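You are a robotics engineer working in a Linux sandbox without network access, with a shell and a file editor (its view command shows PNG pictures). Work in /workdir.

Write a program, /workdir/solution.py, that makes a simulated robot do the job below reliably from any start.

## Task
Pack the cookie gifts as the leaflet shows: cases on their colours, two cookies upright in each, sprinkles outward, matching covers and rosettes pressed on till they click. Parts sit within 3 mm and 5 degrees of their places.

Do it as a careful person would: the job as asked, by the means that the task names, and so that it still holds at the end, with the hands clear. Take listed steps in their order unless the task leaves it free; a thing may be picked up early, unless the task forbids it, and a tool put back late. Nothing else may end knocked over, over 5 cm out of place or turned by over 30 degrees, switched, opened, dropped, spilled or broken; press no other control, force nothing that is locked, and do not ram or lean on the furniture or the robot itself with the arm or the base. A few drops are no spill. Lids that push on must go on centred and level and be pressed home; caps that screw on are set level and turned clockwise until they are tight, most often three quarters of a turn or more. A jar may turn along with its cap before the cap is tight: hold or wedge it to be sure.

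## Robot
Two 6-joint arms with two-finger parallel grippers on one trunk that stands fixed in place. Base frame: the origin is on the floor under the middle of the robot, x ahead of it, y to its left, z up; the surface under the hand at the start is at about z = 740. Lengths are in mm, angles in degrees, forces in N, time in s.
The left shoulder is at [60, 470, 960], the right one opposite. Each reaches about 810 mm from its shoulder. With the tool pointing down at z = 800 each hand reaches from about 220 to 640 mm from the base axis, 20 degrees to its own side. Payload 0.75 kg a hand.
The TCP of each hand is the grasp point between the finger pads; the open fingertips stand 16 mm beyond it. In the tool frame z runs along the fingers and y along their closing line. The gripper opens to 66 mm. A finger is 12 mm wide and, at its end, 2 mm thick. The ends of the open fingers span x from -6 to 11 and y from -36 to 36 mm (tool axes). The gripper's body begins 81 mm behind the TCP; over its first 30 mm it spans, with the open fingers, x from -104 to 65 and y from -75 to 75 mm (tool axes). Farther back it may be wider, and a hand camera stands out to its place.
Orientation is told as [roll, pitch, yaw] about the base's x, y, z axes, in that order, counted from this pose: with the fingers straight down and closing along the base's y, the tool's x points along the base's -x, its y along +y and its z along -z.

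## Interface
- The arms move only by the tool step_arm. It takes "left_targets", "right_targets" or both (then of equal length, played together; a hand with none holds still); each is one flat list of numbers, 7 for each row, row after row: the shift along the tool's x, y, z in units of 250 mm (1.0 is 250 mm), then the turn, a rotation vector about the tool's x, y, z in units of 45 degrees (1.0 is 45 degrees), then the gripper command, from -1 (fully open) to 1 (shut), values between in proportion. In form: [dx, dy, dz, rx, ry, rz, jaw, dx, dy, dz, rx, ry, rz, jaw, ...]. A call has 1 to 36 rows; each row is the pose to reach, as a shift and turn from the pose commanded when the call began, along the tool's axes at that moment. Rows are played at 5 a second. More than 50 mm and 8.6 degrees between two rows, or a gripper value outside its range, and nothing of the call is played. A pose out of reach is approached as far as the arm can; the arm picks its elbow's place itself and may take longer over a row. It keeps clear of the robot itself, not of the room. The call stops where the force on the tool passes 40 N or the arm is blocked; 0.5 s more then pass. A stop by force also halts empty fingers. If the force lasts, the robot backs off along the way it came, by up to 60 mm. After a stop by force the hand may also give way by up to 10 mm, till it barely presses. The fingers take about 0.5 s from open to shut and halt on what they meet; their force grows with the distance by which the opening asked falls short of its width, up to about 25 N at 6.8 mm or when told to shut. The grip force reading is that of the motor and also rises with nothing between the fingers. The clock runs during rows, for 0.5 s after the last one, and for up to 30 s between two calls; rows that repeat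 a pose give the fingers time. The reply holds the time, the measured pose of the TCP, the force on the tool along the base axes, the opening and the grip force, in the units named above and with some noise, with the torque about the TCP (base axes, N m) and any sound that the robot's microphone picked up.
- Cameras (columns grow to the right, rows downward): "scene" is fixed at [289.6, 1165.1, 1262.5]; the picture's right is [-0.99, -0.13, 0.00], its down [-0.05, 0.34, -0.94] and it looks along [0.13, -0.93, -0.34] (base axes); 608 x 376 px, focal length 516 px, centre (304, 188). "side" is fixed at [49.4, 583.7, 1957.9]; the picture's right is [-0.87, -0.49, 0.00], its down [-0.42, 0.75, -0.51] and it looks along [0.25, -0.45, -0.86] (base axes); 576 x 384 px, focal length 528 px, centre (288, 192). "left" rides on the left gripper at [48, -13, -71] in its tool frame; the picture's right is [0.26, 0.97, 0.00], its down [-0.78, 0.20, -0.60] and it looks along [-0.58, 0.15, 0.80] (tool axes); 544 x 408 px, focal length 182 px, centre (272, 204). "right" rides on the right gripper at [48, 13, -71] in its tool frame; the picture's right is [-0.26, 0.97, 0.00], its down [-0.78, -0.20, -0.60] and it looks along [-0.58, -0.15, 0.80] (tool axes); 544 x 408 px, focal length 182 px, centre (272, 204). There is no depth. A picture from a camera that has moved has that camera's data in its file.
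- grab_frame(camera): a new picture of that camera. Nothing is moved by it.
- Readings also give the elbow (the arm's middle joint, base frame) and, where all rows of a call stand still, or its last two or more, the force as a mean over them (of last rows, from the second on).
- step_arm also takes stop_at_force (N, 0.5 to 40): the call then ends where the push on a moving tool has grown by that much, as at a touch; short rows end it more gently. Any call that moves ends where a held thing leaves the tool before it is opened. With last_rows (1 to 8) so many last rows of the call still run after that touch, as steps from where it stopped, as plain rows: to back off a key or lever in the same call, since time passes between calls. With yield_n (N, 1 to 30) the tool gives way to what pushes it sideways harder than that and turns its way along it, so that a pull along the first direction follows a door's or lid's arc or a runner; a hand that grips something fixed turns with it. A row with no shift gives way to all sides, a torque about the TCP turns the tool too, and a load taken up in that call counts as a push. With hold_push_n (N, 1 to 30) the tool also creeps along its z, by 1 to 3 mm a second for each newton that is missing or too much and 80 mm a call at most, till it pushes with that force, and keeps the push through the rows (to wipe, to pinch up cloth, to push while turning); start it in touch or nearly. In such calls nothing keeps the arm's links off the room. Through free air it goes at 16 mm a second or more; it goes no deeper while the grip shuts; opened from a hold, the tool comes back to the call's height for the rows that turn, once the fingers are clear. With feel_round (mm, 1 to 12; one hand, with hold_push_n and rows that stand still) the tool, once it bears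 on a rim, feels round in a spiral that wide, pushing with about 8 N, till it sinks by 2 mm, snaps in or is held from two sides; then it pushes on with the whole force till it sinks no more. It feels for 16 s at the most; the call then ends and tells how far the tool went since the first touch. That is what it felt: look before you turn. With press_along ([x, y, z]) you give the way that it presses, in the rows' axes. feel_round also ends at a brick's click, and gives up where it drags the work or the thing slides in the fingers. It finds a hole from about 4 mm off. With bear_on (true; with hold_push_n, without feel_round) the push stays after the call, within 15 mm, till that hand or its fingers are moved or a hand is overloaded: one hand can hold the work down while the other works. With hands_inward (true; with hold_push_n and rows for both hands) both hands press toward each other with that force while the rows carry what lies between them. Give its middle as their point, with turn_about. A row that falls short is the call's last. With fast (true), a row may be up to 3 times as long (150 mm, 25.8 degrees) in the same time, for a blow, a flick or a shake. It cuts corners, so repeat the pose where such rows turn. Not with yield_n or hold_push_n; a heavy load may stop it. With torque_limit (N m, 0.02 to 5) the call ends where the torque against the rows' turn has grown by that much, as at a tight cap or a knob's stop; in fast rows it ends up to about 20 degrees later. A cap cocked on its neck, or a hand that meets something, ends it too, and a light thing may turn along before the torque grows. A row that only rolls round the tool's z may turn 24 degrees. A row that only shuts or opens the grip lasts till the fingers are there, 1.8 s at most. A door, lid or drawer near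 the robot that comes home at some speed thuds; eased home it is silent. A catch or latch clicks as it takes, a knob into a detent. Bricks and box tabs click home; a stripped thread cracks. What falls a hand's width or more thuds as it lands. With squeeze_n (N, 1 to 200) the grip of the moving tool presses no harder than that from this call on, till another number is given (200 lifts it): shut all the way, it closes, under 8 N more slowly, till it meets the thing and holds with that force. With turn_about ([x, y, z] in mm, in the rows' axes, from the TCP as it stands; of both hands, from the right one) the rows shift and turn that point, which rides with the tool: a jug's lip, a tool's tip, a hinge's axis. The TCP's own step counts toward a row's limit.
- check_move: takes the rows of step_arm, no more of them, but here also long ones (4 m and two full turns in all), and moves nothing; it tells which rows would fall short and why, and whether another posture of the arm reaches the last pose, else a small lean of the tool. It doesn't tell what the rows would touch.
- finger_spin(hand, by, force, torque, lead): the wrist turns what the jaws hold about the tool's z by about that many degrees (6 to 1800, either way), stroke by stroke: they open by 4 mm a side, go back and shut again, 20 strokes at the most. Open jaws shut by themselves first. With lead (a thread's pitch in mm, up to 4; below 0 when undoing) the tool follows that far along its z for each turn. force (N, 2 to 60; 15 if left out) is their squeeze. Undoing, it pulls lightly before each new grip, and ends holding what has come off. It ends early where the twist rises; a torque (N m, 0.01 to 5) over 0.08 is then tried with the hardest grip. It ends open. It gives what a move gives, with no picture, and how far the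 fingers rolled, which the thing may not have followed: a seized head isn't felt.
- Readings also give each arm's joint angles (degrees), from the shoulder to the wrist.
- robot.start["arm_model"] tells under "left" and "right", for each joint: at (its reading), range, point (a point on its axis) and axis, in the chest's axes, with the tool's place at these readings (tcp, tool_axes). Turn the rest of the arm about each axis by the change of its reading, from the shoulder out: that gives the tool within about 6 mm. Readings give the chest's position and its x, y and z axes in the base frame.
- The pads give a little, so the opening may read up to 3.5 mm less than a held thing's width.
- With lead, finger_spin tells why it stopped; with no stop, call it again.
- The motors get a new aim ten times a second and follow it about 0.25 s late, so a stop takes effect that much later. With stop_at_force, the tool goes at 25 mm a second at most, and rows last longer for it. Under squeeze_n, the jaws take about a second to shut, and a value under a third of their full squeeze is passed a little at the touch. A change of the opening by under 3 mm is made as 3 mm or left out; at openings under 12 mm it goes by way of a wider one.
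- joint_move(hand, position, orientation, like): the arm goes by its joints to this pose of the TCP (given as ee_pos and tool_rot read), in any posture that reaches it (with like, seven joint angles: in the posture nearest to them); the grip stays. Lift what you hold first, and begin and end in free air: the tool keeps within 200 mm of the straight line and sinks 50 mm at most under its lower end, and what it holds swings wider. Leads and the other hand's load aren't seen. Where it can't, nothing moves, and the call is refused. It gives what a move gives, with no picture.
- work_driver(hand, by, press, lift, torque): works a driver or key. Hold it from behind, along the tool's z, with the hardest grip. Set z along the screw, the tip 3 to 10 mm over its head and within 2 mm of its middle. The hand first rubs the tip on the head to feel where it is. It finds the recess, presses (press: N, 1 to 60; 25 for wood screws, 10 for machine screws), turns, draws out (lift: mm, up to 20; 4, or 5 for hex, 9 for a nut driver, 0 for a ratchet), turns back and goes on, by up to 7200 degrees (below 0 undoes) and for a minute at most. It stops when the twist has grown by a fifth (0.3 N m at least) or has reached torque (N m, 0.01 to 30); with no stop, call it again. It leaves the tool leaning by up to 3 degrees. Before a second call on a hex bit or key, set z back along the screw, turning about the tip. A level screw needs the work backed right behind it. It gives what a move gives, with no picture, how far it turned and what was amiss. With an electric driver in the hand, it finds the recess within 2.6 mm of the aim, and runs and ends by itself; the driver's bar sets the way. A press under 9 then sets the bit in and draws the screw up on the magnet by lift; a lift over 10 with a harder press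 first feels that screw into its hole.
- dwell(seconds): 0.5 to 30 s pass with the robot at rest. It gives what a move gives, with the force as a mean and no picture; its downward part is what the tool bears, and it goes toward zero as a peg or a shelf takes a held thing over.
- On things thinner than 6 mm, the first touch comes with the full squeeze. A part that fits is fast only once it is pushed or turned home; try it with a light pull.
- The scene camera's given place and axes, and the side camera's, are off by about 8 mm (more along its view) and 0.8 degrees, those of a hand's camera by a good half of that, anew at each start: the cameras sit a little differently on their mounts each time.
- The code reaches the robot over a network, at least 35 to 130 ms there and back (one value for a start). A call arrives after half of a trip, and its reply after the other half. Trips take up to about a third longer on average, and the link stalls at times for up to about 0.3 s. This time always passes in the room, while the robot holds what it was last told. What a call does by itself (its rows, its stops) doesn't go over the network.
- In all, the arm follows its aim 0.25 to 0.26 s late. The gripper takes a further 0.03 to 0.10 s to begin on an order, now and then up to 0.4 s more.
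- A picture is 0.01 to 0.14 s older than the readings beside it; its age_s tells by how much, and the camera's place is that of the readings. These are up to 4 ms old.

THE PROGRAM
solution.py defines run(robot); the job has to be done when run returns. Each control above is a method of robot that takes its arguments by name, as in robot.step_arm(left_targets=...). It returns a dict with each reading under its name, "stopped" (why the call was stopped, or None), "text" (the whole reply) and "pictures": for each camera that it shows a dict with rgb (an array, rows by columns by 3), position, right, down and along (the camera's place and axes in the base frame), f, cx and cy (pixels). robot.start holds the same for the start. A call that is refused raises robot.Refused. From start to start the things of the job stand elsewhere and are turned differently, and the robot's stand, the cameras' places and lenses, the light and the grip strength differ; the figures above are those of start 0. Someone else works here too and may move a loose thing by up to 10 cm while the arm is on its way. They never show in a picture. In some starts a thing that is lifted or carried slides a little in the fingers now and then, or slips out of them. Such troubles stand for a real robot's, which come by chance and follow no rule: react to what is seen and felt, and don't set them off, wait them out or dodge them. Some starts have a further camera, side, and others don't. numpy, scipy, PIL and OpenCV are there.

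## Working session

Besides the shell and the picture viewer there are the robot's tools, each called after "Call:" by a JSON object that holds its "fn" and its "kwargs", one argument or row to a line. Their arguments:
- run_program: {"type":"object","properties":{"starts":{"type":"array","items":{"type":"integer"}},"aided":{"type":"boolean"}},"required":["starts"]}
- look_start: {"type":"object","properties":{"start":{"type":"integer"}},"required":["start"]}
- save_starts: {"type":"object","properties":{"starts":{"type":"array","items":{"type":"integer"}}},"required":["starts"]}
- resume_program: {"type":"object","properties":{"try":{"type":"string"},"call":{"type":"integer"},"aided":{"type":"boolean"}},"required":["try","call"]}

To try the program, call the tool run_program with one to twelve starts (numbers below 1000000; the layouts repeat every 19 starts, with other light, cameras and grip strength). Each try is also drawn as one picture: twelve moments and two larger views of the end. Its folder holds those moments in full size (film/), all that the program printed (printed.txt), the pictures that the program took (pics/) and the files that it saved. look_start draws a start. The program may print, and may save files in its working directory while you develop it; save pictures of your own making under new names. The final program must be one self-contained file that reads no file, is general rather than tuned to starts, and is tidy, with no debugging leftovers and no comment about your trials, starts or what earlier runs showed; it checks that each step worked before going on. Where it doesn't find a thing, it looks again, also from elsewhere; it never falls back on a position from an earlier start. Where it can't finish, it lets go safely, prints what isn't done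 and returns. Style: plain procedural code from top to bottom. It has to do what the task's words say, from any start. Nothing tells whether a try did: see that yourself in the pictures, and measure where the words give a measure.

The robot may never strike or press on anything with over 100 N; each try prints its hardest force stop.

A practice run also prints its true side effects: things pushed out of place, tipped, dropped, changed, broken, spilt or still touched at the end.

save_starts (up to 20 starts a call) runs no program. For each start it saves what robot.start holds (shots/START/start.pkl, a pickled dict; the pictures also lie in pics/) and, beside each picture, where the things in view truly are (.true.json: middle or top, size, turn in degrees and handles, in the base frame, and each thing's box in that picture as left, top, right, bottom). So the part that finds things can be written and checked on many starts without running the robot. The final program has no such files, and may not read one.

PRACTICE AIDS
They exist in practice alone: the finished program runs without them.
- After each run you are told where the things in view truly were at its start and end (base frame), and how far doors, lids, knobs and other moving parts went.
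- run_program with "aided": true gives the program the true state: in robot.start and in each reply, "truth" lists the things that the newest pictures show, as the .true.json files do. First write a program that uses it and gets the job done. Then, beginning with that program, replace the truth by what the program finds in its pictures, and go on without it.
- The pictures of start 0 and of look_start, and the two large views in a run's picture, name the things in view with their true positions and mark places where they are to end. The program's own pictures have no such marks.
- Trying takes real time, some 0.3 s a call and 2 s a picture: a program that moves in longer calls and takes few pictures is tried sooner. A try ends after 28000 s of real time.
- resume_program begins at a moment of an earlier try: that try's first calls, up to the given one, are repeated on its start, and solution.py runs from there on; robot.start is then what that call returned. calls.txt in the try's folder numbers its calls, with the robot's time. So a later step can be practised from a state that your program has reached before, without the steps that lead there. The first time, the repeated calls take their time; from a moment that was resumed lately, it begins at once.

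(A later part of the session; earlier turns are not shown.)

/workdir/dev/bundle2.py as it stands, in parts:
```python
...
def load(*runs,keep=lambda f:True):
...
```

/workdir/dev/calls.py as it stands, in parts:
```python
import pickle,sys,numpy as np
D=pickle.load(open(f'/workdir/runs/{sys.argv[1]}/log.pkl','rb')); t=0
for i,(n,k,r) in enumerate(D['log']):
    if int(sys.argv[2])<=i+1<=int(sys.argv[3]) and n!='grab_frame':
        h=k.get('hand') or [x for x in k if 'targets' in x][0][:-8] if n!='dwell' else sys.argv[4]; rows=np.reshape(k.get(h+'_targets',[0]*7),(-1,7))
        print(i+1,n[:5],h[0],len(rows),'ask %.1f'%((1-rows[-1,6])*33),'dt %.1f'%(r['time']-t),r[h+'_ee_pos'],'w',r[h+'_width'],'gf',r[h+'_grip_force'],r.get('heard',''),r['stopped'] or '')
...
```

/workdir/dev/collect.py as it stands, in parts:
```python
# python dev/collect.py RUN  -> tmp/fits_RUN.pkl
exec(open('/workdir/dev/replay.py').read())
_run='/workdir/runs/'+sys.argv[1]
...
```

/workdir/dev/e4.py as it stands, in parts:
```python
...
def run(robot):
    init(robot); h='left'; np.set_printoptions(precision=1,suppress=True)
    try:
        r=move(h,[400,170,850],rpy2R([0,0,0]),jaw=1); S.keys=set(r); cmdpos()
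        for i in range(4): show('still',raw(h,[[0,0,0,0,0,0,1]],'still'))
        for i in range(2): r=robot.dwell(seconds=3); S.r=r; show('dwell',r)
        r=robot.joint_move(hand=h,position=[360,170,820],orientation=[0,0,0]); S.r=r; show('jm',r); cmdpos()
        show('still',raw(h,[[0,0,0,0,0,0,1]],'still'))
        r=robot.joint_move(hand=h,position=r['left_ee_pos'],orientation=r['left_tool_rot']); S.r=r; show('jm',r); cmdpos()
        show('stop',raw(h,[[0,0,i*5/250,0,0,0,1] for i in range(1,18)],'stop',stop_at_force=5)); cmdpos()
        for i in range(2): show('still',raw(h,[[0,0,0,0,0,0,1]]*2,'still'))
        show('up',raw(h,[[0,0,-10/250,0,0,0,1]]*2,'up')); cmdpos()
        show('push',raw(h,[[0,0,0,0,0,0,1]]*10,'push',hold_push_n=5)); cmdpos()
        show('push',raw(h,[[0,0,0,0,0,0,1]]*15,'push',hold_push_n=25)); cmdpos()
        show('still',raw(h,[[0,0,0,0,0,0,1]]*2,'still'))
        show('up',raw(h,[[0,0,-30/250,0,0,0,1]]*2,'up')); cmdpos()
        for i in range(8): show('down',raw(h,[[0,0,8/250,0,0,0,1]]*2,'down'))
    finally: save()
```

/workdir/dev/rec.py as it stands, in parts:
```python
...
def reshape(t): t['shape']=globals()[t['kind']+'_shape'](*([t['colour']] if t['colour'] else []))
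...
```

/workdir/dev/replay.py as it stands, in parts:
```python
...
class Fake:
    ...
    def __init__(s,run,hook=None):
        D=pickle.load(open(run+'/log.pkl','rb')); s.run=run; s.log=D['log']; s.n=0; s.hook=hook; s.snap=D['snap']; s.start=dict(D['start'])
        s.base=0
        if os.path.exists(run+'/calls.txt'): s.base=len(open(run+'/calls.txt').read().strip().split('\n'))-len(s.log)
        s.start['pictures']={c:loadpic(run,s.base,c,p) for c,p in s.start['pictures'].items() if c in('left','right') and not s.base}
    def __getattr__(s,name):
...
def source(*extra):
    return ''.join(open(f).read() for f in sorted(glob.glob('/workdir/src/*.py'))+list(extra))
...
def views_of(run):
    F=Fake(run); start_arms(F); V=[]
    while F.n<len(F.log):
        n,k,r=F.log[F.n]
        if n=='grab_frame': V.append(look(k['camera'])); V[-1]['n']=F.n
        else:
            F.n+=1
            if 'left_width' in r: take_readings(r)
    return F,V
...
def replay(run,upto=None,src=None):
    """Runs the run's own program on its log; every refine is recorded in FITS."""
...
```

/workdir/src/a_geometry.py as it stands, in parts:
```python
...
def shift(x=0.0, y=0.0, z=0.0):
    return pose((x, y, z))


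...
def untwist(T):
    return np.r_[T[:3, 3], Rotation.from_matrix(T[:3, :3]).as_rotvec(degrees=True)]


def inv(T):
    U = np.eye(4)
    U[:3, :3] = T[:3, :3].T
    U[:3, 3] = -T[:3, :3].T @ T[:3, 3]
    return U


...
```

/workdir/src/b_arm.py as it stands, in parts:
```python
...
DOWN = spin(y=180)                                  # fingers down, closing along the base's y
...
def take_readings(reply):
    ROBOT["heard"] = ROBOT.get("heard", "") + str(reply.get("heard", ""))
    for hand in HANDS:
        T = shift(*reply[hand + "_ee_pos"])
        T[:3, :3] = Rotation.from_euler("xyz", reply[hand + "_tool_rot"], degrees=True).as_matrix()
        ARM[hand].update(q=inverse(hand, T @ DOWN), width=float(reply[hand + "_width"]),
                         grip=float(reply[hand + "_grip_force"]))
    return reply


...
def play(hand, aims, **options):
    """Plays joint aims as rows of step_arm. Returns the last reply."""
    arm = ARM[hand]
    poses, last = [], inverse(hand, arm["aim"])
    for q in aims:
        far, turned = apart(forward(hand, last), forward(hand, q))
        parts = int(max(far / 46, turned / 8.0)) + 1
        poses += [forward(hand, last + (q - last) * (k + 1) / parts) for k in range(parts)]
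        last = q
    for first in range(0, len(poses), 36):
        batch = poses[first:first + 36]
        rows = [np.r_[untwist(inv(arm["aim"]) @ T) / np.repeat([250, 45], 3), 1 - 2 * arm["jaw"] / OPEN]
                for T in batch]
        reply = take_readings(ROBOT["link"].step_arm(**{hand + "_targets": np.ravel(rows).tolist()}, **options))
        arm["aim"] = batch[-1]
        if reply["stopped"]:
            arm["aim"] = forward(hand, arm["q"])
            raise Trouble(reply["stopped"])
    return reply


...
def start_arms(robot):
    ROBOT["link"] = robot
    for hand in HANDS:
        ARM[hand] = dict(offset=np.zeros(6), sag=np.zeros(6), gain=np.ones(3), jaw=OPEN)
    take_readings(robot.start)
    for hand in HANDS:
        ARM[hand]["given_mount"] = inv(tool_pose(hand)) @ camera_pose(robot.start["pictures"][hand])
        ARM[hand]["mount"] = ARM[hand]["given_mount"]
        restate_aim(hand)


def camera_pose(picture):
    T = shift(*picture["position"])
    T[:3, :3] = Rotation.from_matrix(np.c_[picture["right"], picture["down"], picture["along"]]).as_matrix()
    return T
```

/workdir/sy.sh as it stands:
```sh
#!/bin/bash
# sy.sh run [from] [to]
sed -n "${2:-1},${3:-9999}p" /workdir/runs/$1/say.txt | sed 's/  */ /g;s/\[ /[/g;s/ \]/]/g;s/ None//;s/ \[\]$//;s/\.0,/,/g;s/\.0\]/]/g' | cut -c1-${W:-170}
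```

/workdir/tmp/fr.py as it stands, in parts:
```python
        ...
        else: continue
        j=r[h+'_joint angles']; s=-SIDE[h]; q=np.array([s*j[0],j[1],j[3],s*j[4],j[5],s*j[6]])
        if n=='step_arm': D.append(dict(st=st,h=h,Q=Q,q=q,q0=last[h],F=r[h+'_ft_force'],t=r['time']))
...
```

```bash
cd /workdir && cat dev/calls.py; cat > tmp/c1.py <<'EOF'
exec(open('/workdir/dev/replay.py').read()); exec(source())
D=pickle.load(open(f'runs/{sys.argv[1]}/log.pkl','rb')); L=D['log']; A=pickle.loads(list(D['snap'].values())[0][1])['ARM']
def T_of(r,h):
    T=shift(*r[h+'_ee_pos']); T[:3,:3]=Rotation.from_euler('xyz',r[h+'_tool_rot'],degrees=True).as_matrix(); return T@DOWN
o={'left':[],'right':[]}
for k,(n,kw,r) in enumerate(L):
    if n=='grab_frame' and 'left_ee_pos' in L[k-1][2]:
        h=kw['camera']; o[h].append(untwist(inv(T_of(L[k-1][2],h))@camera_pose(r['pictures'][h])@inv(A[h]['given_mount'])))
for h in o: print(h,np.mean(o[h],0),np.std(o[h],0), untwist(A[h]['given_mount']))
print(L[30][2]['left_ee_pos'] if 'left_ee_pos' in L[30][2] else L[31][2]['left_ee_pos'],D['start']['left_ee_pos'],D['start']['left_tool_rot'])
h=sys.argv[2]
for k in range(int(sys.argv[3]),int(sys.argv[4])):
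    n,kw,r=L[k-1]
    if n=='step_arm': rows=np.reshape(kw[h+'_targets'],(-1,7)); print(k,len(rows),(rows[-1,:6]*np.repeat([250,45],3)).round(1),np.round(r[h+'_ee_pos'],1),np.round(r[h+'_joint angles'],1),r['stopped'] or '', r['text'][:0])
EOF
python tmp/c1.py 015_start8 left 327 353 | sed 's/  */ /g'
```

```text
import pickle,sys,numpy as np
D=pickle.load(open(f'/workdir/runs/{sys.argv[1]}/log.pkl','rb')); t=0
for i,(n,k,r) in enumerate(D['log']):
    if int(sys.argv[2])<=i+1<=int(sys.argv[3]) and n!='grab_frame':
        h=k.get('hand') or [x for x in k if 'targets' in x][0][:-8] if n!='dwell' else sys.argv[4]; rows=np.reshape(k.get(h+'_targets',[0]*7),(-1,7))
        print(i+1,n[:5],h[0],len(rows),'ask %.1f'%((1-rows[-1,6])*33),'dt %.1f'%(r['time']-t),r[h+'_ee_pos'],'w',r[h+'_width'],'gf',r[h+'_grip_force'],r.get('heard',''),r['stopped'] or '')
    t=r.get('time',t)
left [-0.21 0.99 0.05 -0.14 0.02 0.05] [1.27 0.39 0.17 0.07 0.07 0.03] [ 47.96 -13.66 -70.6 -31.08 -24.09 72.38]
right [-0.17 -0.53 -0.06 -0.12 0.01 0.02] [0.71 0.44 0.22 0.07 0.08 0.03] [ 47.9 13.56 -71.01 -25.56 -33.51 100.76]
[257.2, 490.2, 999.5] [349.4, 42.9, 1016.2] [0.8, 0.6, -0.3]
327 6 [ -0.6 -4.4 -40.6 1.1 0.4 -0. ] [532.4 209.6 839. ] [ 29.9 44.9 0. 63. -2.9 72.1 119.3] 
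330 34 [ 156.2 165.8 -36.9 -0.5 -1.6 -179.1] [368.3 56.4 877.9] [ 54.4 37.1 0. 69.6 -3.1 73.4 -36.5] 
332 7 [28.5 -2.4 37.4 0.7 0.6 -0.2] [368.3 82.9 847.5] [ 52.6 35.3 0. 78.9 -3. 66.1 -38.1] 
333 3 [-1.5 -2. 8. -0. 0. 0.1] [367.6 82.4 839. ] [ 52.6 36.1 0. 79.4 -3. 64.8 -37.7] 
334 2 [ 0. -0. 0.2 0. 0. 0.3] [367.2 82.9 837.6] [ 52.7 36.2 0. 79.5 -2.9 64.7 -38.1] 
335 2 [-2.1 2.2 -3.5 -0.3 -0.3 -0.3] [367.4 82.9 836.8] [ 52.7 36.3 0. 79.4 -3. 64.9 -37.9] 
336 2 [-1.3 2.3 -4.6 -0.5 -1.2 0.1] [367.4 80.9 837.8] [ 52.7 36.3 0. 79.2 -2.7 64.7 -38. ] 
337 2 [ 0.7 0.4 -0. -0.1 0.2 -0.1] [368.4 80.5 837.6] [ 52.7 36.3 0. 79.2 -2.9 64.5 -38. ] 
338 2 [ 1.4 -1.9 -0. 0.5 0.4 0.1] [368.2 80.8 837.6] [ 52.7 36.3 0. 79.2 -2.9 64.6 -38. ] 
340 3 [ 3.6 -5. 15.1 0.8 1.5 0. ] [365.9 84.7 829.2] [ 52.7 37. 0. 79.8 -3.1 64.5 -37.9] 
341 2 [ -1.5 1.5 -14.6 -0.8 -1.1 0.1] [364.8 86.3 829.3] [ 52.7 37. 0. 79.8 -3.1 65. -38. ] 
342 2 [-4.1 3.5 -3.5 -0.7 -0.8 -0.3] [365.8 83.8 831. ] [ 52.8 37. 0. 79.5 -3.1 64.8 -37.8] 
343 2 [-0.5 1.1 8.8 0.1 -0.1 0.2] [367.8 80.9 831.6] [ 52.8 36.9 0. 79.3 -3.1 64. -37.8] 
344 2 [ 1.3 -1.4 -0. 0.4 0.4 0.1] [367.8 80.7 831.7] [ 52.8 36.9 0. 79.3 -3. 64. -37.8] 
346 5 [ 13.6 -12.3 29. 2.9 3.9 0.1] [364. 88.2 818.8] [ 52.6 37.8 0. 80.5 -3. 63.8 -38. ] 
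347 3 [-0.4 -1. 0.9 0.1 0.1 -0.1] [363. 88.9 817.1] [ 52.6 38.1 0. 80.4 -3. 64.1 -37.9] 
348 2 [ 0.2 -0.2 0.6 0.1 0.1 0.1] [363.1 88.9 816.8] [ 52.6 38.1 0. 80.4 -3.1 64. -37.8] 
349 2 [-10.1 9.9 -15.1 -2.3 -3.5 -0.1] [365.5 85.3 816.2] [ 52.4 38.1 0. 80.5 -2.4 62.7 -38.7] 
350 2 [-4.4 1.6 -0.1 -0.5 -1.3 0.2] [368. 81. 816.3] [ 52.4 38.1 0. 80.5 -2.1 61.3 -39. ] 
351 2 [ 1.9 -1.2 -0. 0.3 0.5 -0.2] [367.8 81. 816.2] [ 52.4 38.1 0. 80.5 -2.1 61.3 -38.4] 
```

```bash
cd /workdir && ./sy.sh 015_start8 17 | awk '/===== 7/{f=1} f' | head -24 | cut -c1-120; cat >> tmp/c1.py <<'EOF'
print(np.array(o['left'])[[0,1,2,3,4,5,6,7,8,20,21,22,23,24,25,26,27,28],:4].T)
print({k:pickle.loads(v[1])['ARM']['left']['sag'].round(2).tolist() for k,v in D['snap'].items()})
EOF
python tmp/c1.py 015_start8 left 327 327 | tail -5
```

```text
[317] ===== 7 put_cookie pink
[317] DELIVER cookie 4 left lean 0 cost 3
[321] fit rack 2 [-1.1 0. 0.6 0. 0. -0.3] share 0.88 col 0.71 n 343 
[321] sprinkles [0.04 0.]
[323] fit rack 2 [0.2 0.5 -1.2 0. 0. 0.3] share 0.79 col 0.69 n 304 
[325] at grasp [0.58 -0.54 -0.99]
[326] closed 8.0 6.4
[328] held [0.1 -0. -1.3 -0. -0.1 0.] share 0.44 col 0.70 n 99 w 8.0
[329] lookout 15 326 [24.96 -0.]
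[331] held [0.4 -0. -0.8 0. -0.2 0.] share 0.65 col 0.40 n 102 w 8.0
[331] fit pink case [0. 0.9 0.9 0. 0. 0.4] share 0.80 col 0.68 n 308 
[338] settled [-0.31 -0.12 4.51]
[339] held [0.2 0. -1. 0. 0. -0.] share 0.65 col 0.35 n 100 w 8.0
[339] fit pink case [0.1 0. 0. 0. 0. -0.] share 0.64 col 0.59 n 94 
[339] OFF [1.3 1.4 20.1 -0. 0. -0.] [1.2 1.4 19.6 -0. 0. -0.]
[339] true [-2.8 -14.1 38.] yaw 0.0 tilt 91
[344] settled [-0.12 -0.33 10.37]
[345] held [-0. -0. -1.2 -0. 0. -0.] share 0.69 col 0.32 n 101 w 8.0
[345] fit pink case [-0.1 -0.1 0. 0. 0. 0.] share 0.61 col 0.51 n 61 
[345] OFF [0.7 1.1 13.9 0. 0.3 0.1] [0.8 1.4 13. 0. 0.3 0.1]
[345] true [-2.8 -14.1 32.] yaw 0.0 tilt 90
[351] settled [-0.26 0.29 25.57]
[352] held [0.7 -0. -1. 0. 0.5 -0.] share 0.57 col 0.35 n 100 w 8.0
[352] fit pink case [0. -0.1 0. 0. 0. 0.] share 0.41 col 0.33 n 37 BAD
[[ 1.16  0.2   0.39 -0.02 -1.08 -1.23 -1.18 -1.4  -1.03  1.32  1.35  1.58  1.53  1.55  1.55  1.46  1.57 -1.28]
 [ 0.58 -0.13 -0.17 -0.44  0.79  1.74  0.84  1.13  0.91  1.12  0.83  1.07  0.72  0.67  0.84  1.06  1.03  1.24]
 [ 0.03 -0.06  0.06 -0.01  0.42 -0.01  0.07  0.19 -0.06  0.23  0.36 -0.    0.13  0.17  0.24  0.33  0.06 -0.31]
 [-0.06 -0.08 -0.05 -0.02 -0.13 -0.21 -0.21 -0.21 -0.2  -0.02 -0.08 -0.1  -0.08 -0.12 -0.02 -0.08 -0.09 -0.22]]
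{30: [0.02, 0.12, -0.09, -0.04, 0.08, 0.01], 76: [0.03, 0.16, -0.19, -0.05, 0.06, 0.05], 114: [0.03, 0.16, -0.19, -0.05, 0.06, 0.05], 139: [0.03, 0.16, -0.19, -0.05, 0.06, 0.05], 198: [0.01, 0.15, -0.15, -0.05, 0.04, -0.01], 235: [-0.02, 0.12, -0.16, -0.05, 0.06, 0.0], 280: [-0.01, 0.13, -0.16, -0.05, 0.05, 0.02], 317: [0.03, 0.17, -0.23, -0.05, 0.06, 0.05], 365: [-0.02, 0.46, -0.27, -0.07, 0.2, -0.0], 418: [-0.04, 0.43, -0.27, -0.09, 0.18, -0.02]}
```

```bash
cd /workdir && wc -l src/*.py dev/*.py && cat mk.sh && cat src/a_geometry.py src/b_arm.py
```

```text
    82 src/a_geometry.py
   194 src/b_arm.py
   178 src/c_shapes.py
   195 src/d_vision.py
    83 src/e_search.py
   144 src/f_scene.py
   195 src/g_motion.py
    86 src/h_survey.py
   191 src/i_handling.py
   133 src/j_task.py
    42 dev/base.py
    31 dev/bundle.py
    28 dev/bundle2.py
     7 dev/calls.py
    15 dev/collect.py
    31 dev/e1.py
    19 dev/e2.py
    46 dev/e3.py
    28 dev/e4.py
     8 dev/ed.py
    10 dev/grips.py
    18 dev/kin.py
    13 dev/mkres.py
    16 dev/mont.py
     6 dev/pm.py
    44 dev/rec.py
    69 dev/replay.py
     4 dev/sf.py
     7 dev/state.py
   124 dev/vis0.py
    24 dev/x1.py
    29 dev/x2.py
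    27 dev/x3.py
    18 dev/x4.py
    17 dev/x5.py
    42 dev/x6.py
    45 dev/xlib.py
  2249 total
#!/bin/bash
# usage: mk.sh extra files...
cd /workdir; cat src/*.py "$@" dev/rec.py > solution.py; python -m py_compile solution.py && wc -l solution.py
"""Packs three cookie gifts: cases, cookies, covers and rosettes, in the leaflet's order.

Lengths are in mm and angles in degrees. A pose is a 4 x 4 matrix in the base frame.
"""
import itertools

import cv2
import numpy as np
from scipy.spatial import ConvexHull
from scipy.spatial.transform import Rotation


# ---------------------------------------------------------------- geometry

def pose(position=(0, 0, 0), turn=(0, 0, 0)):
    """The pose with this position and this rotation vector."""
    T = np.eye(4)
    T[:3, :3] = cv2.Rodrigues(np.radians(np.array(turn, float)))[0]
    T[:3, 3] = position
    return T


def shift(x=0.0, y=0.0, z=0.0):
    return pose((x, y, z))


def spin(x=0.0, y=0.0, z=0.0):
    return pose(turn=(x, y, z))


def twist(step):
    return pose(step[:3], step[3:6])


def untwist(T):
    return np.r_[T[:3, 3], Rotation.from_matrix(T[:3, :3]).as_rotvec(degrees=True)]


def inv(T):
    U = np.eye(4)
    U[:3, :3] = T[:3, :3].T
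    U[:3, 3] = -T[:3, :3].T @ T[:3, 3]
    return U


def carry(T, points):
    return np.asarray(points, float) @ T[:3, :3].T + T[:3, 3]


def norm(v):
    return np.linalg.norm(v, axis=-1)


def unit(v):
    return v / (norm(v)[..., None] + 1e-12)


def apart(A, B):
    """Distance and angle between two poses."""
    d = untwist(inv(A) @ B)
    return norm(d[:3]), norm(d[3:])


def yaw_of(T):
    return np.degrees(np.arctan2(T[1, 0], T[0, 0]))


def tilt_of(T):
    return np.degrees(np.arccos(np.clip(T[2, 2], -1, 1)))


def level(x, y, z, yaw):
    return pose((x, y, z), (0, 0, yaw))


def wrap(angle, period=360):
    return (angle + period / 2) % period - period / 2


def numeric_jacobian(function, x, step=0.01):
    value = function(x)
    return value, np.array([(function(x + step * e) - value) / step for e in np.eye(len(x))]).T


# ---------------------------------------------------------------- arms

HANDS = ("left", "right")
SIDE = {"left": 1.0, "right": -1.0}
SHOULDER = {hand: np.array([60.0, 470.0 * SIDE[hand], 960.0]) for hand in HANDS}
UPPER_ARM, ELBOW_BEND = np.hypot(60, 300), np.degrees(np.arctan2(60, 300))
FOREARM, HAND_LENGTH = 300.0, 199.7
REACH = 594.0                                       # shoulder to wrist, with some bend left
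JOINT_LOW = np.array([-135, -100, 15, -110, 12, -168])
JOINT_HIGH = np.array([135, 68, 172, 110, 121, 168])
DOWN = spin(y=180)                                  # fingers down, closing along the base's y
OPEN = 66.0

ROBOT = {}
ARM = {}


class Trouble(Exception):
    """A step that did not work out."""


def forward(hand, q):
    """The tool's pose at these joint angles."""
    upper = shift(*SHOULDER[hand]) @ spin(z=q[0]) @ spin(y=q[1])
    wrist = upper @ pose((60, 0, 300), (0, q[2], 0)) @ pose((0, 0, FOREARM), (0, 0, q[3]))
    return wrist @ spin(y=q[4]) @ pose((0, 0, HAND_LENGTH), (0, 0, q[5]))


def wrist_of(T):
    return T[:3, 3] - HAND_LENGTH * T[:3, 2]


def inverse(hand, T):
    """The joint angles for a pose; the arm is taken as straight if it is too far."""
    d = wrist_of(T) - SHOULDER[hand]
    span = min(norm(d), UPPER_ARM + FOREARM - 0.01)
    bend = np.arccos((span ** 2 - UPPER_ARM ** 2 - FOREARM ** 2) / (2 * UPPER_ARM * FOREARM))
    rise = np.arccos((UPPER_ARM ** 2 + span ** 2 - FOREARM ** 2) / (2 * UPPER_ARM * span))
    q = np.degrees([np.arctan2(d[1], d[0]), np.arctan2(norm(d[:2]), d[2]) - rise, bend])
    q += [0, -ELBOW_BEND, ELBOW_BEND]
    M = inv(spin(z=q[0]) @ spin(y=q[1] + q[2])) @ T
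    wrist = [np.arctan2(M[1, 2], M[0, 2]), np.arccos(np.clip(M[2, 2], -1, 1)), np.arctan2(M[2, 1], -M[2, 0])]
    return np.r_[q, np.degrees(wrist)]


def reachable(hand, T):
    if norm(wrist_of(T) - SHOULDER[hand]) > REACH:
        return False
    q = inverse(hand, T) - ARM[hand]["offset"]
    return bool(np.all(q > JOINT_LOW) and np.all(q < JOINT_HIGH))


def take_readings(reply):
    ROBOT["heard"] = ROBOT.get("heard", "") + str(reply.get("heard", ""))
    for hand in HANDS:
        T = shift(*reply[hand + "_ee_pos"])
        T[:3, :3] = Rotation.from_euler("xyz", reply[hand + "_tool_rot"], degrees=True).as_matrix()
        ARM[hand].update(q=inverse(hand, T @ DOWN), width=float(reply[hand + "_width"]),
                         grip=float(reply[hand + "_grip_force"]))
    return reply


def tool_pose(hand):
    """Where the tool truly is: the motors' readings with the calibrated offsets."""
    return forward(hand, ARM[hand]["q"] + ARM[hand]["offset"])


def joint_lag(hand, q):
    """By how much an aim has to lead each joint: for its load, and for its friction."""
    upper, fore = np.sin(np.radians([q[1] + ELBOW_BEND, q[1] + q[2]]))
    out = np.sin(np.radians(q[1] + q[2] + q[4]))
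    load = upper + 0.8 * fore + 0.15 * out
    sag = np.array([0.0, -0.85 * load, -0.43 * fore, 0.0, 0.45 * out, 0.0])
    return sag + ARM[hand]["sag"], np.array([0.12, 0.06 + 0.54 * abs(load), 0.37, 0.07, 0.17, 0.13])


def restate_aim(hand):
    """Commands the present pose outright, so that the pose that rows count from is known."""
    arm = ARM[hand]
    T = forward(hand, arm["q"] + joint_lag(hand, arm["q"])[0])
    angles = Rotation.from_matrix((T @ DOWN)[:3, :3]).as_euler("xyz", degrees=True)
    take_readings(ROBOT["link"].joint_move(hand=hand, position=T[:3, 3].tolist(), orientation=angles.tolist()))
    arm["aim"] = T


def play(hand, aims, **options):
    """Plays joint aims as rows of step_arm. Returns the last reply."""
    arm = ARM[hand]
    poses, last = [], inverse(hand, arm["aim"])
    for q in aims:
        far, turned = apart(forward(hand, last), forward(hand, q))
        parts = int(max(far / 46, turned / 8.0)) + 1
        poses += [forward(hand, last + (q - last) * (k + 1) / parts) for k in range(parts)]
        last = q
    for first in range(0, len(poses), 36):
        batch = poses[first:first + 36]
        rows = [np.r_[untwist(inv(arm["aim"]) @ T) / np.repeat([250, 45], 3), 1 - 2 * arm["jaw"] / OPEN]
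                for T in batch]
        reply = take_readings(ROBOT["link"].step_arm(**{hand + "_targets": np.ravel(rows).tolist()}, **options))
        arm["aim"] = batch[-1]
        if reply["stopped"]:
            arm["aim"] = forward(hand, arm["q"])
            raise Trouble(reply["stopped"])
    return reply


def path_to(hand, start, goal, stride):
    """Joint angles along a straight line of the wrist, slow at both ends."""
    A, B = forward(hand, start), forward(hand, goal)
    far, turned = apart(A, B)
    count = int(1.25 * max(far / stride, max(turned, abs(goal[5] - start[5])) / 7.0)) + 1
    path = []
    for t in np.arange(1, count + 1) / count:
        t = (t + t * t * (3 - 2 * t)) / 2
        axis = unit(A[:3, 2] * (1 - t) + B[:3, 2] * t)
        across = unit(np.cross([0.0, 1.0, 0.0], axis))
        T = np.eye(4)
        T[:3] = np.c_[across, np.cross(axis, across), axis,
                      wrist_of(A) * (1 - t) + wrist_of(B) * t + HAND_LENGTH * axis]
        path.append(np.r_[inverse(hand, T)[:5], start[5] * (1 - t) + goal[5] * t])
    return path


def path_through(hand, goals, stride):
    path = [ARM[hand]["q"]]
    for goal in goals:
        path += path_to(hand, path[-1], inverse(hand, goal) - ARM[hand]["offset"], stride)
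    return path


def move(hand, *goals, stride=38.0, free=True, **options):
    """Moves the tool through true poses; each joint's aim leads by what its friction takes."""
    arm, path, aims = ARM[hand], path_through(hand, goals, stride), []
    way, last = np.zeros(6), path[0]
    for q in path[1:]:
        moving = abs(q - last) > 0.05
        way, last = np.where(moving, np.sign(q - last), way), np.where(moving, q, last)
        sag, friction = joint_lag(hand, q)
        aims.append(q + sag + way * friction)
    reply = play(hand, aims + aims[-1:], **options)
    if free:
        short = path[-1] - arm["q"]
        arm["sag"] += 0.12 * short * (way * (path[-1] - path[0]) > 0.5) * (abs(short) < 1.0)
    return reply


def settle(hand, goal, point, tolerance=0.5):
    """Brings a point of the tool to its place in the goal pose. The wrist, which sticks least, does the rest."""
    arm = ARM[hand]

    def miss(q):
        T = forward(hand, q + arm["offset"])
        return np.r_[carry(goal, point) - carry(T, point), 0.5 * untwist(goal @ inv(T))[5]]

    for _ in range(3):
        move(hand, goal, stride=10)
        if norm(miss(arm["q"])[:2]) < 2.5 and abs(miss(arm["q"])[2]) < 1.5:
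            break
    aim = np.r_[(arm["q"] + joint_lag(hand, arm["q"])[0])[:3], inverse(hand, arm["aim"])[3:]]
    for attempt in range(4):
        error, slopes = numeric_jacobian(lambda q: miss(q)[[0, 1, 3]], arm["q"])
        if norm(error) < tolerance and attempt > 0:
            break
        step = np.clip(-np.linalg.solve(slopes[:, 3:], error), -1.5, 1.5)
        sag, friction = (part[3:] for part in joint_lag(hand, arm["q"]))
        lead = aim[3:] - arm["q"][3:] - sag
        slack = np.sign(step) * np.clip(np.sign(step) * lead, friction, friction + 0.25)
        aim[3:] = arm["q"][3:] + sag + step + np.where(abs(step) > 0.08, slack, 0)
        play(hand, [aim, aim])
    return miss(arm["q"])[:3]


def set_jaw(hand, opening):
    ARM[hand]["jaw"] = float(np.clip(opening, 0, OPEN))
    return play(hand, [inverse(hand, ARM[hand]["aim"])])


def start_arms(robot):
    ROBOT["link"] = robot
    for hand in HANDS:
        ARM[hand] = dict(offset=np.zeros(6), sag=np.zeros(6), gain=np.ones(3), jaw=OPEN)
    take_readings(robot.start)
    for hand in HANDS:
        ARM[hand]["given_mount"] = inv(tool_pose(hand)) @ camera_pose(robot.start["pictures"][hand])
        ARM[hand]["mount"] = ARM[hand]["given_mount"]
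        restate_aim(hand)


def camera_pose(picture):
    T = shift(*picture["position"])
    T[:3, :3] = Rotation.from_matrix(np.c_[picture["right"], picture["down"], picture["along"]]).as_matrix()
    return T
```

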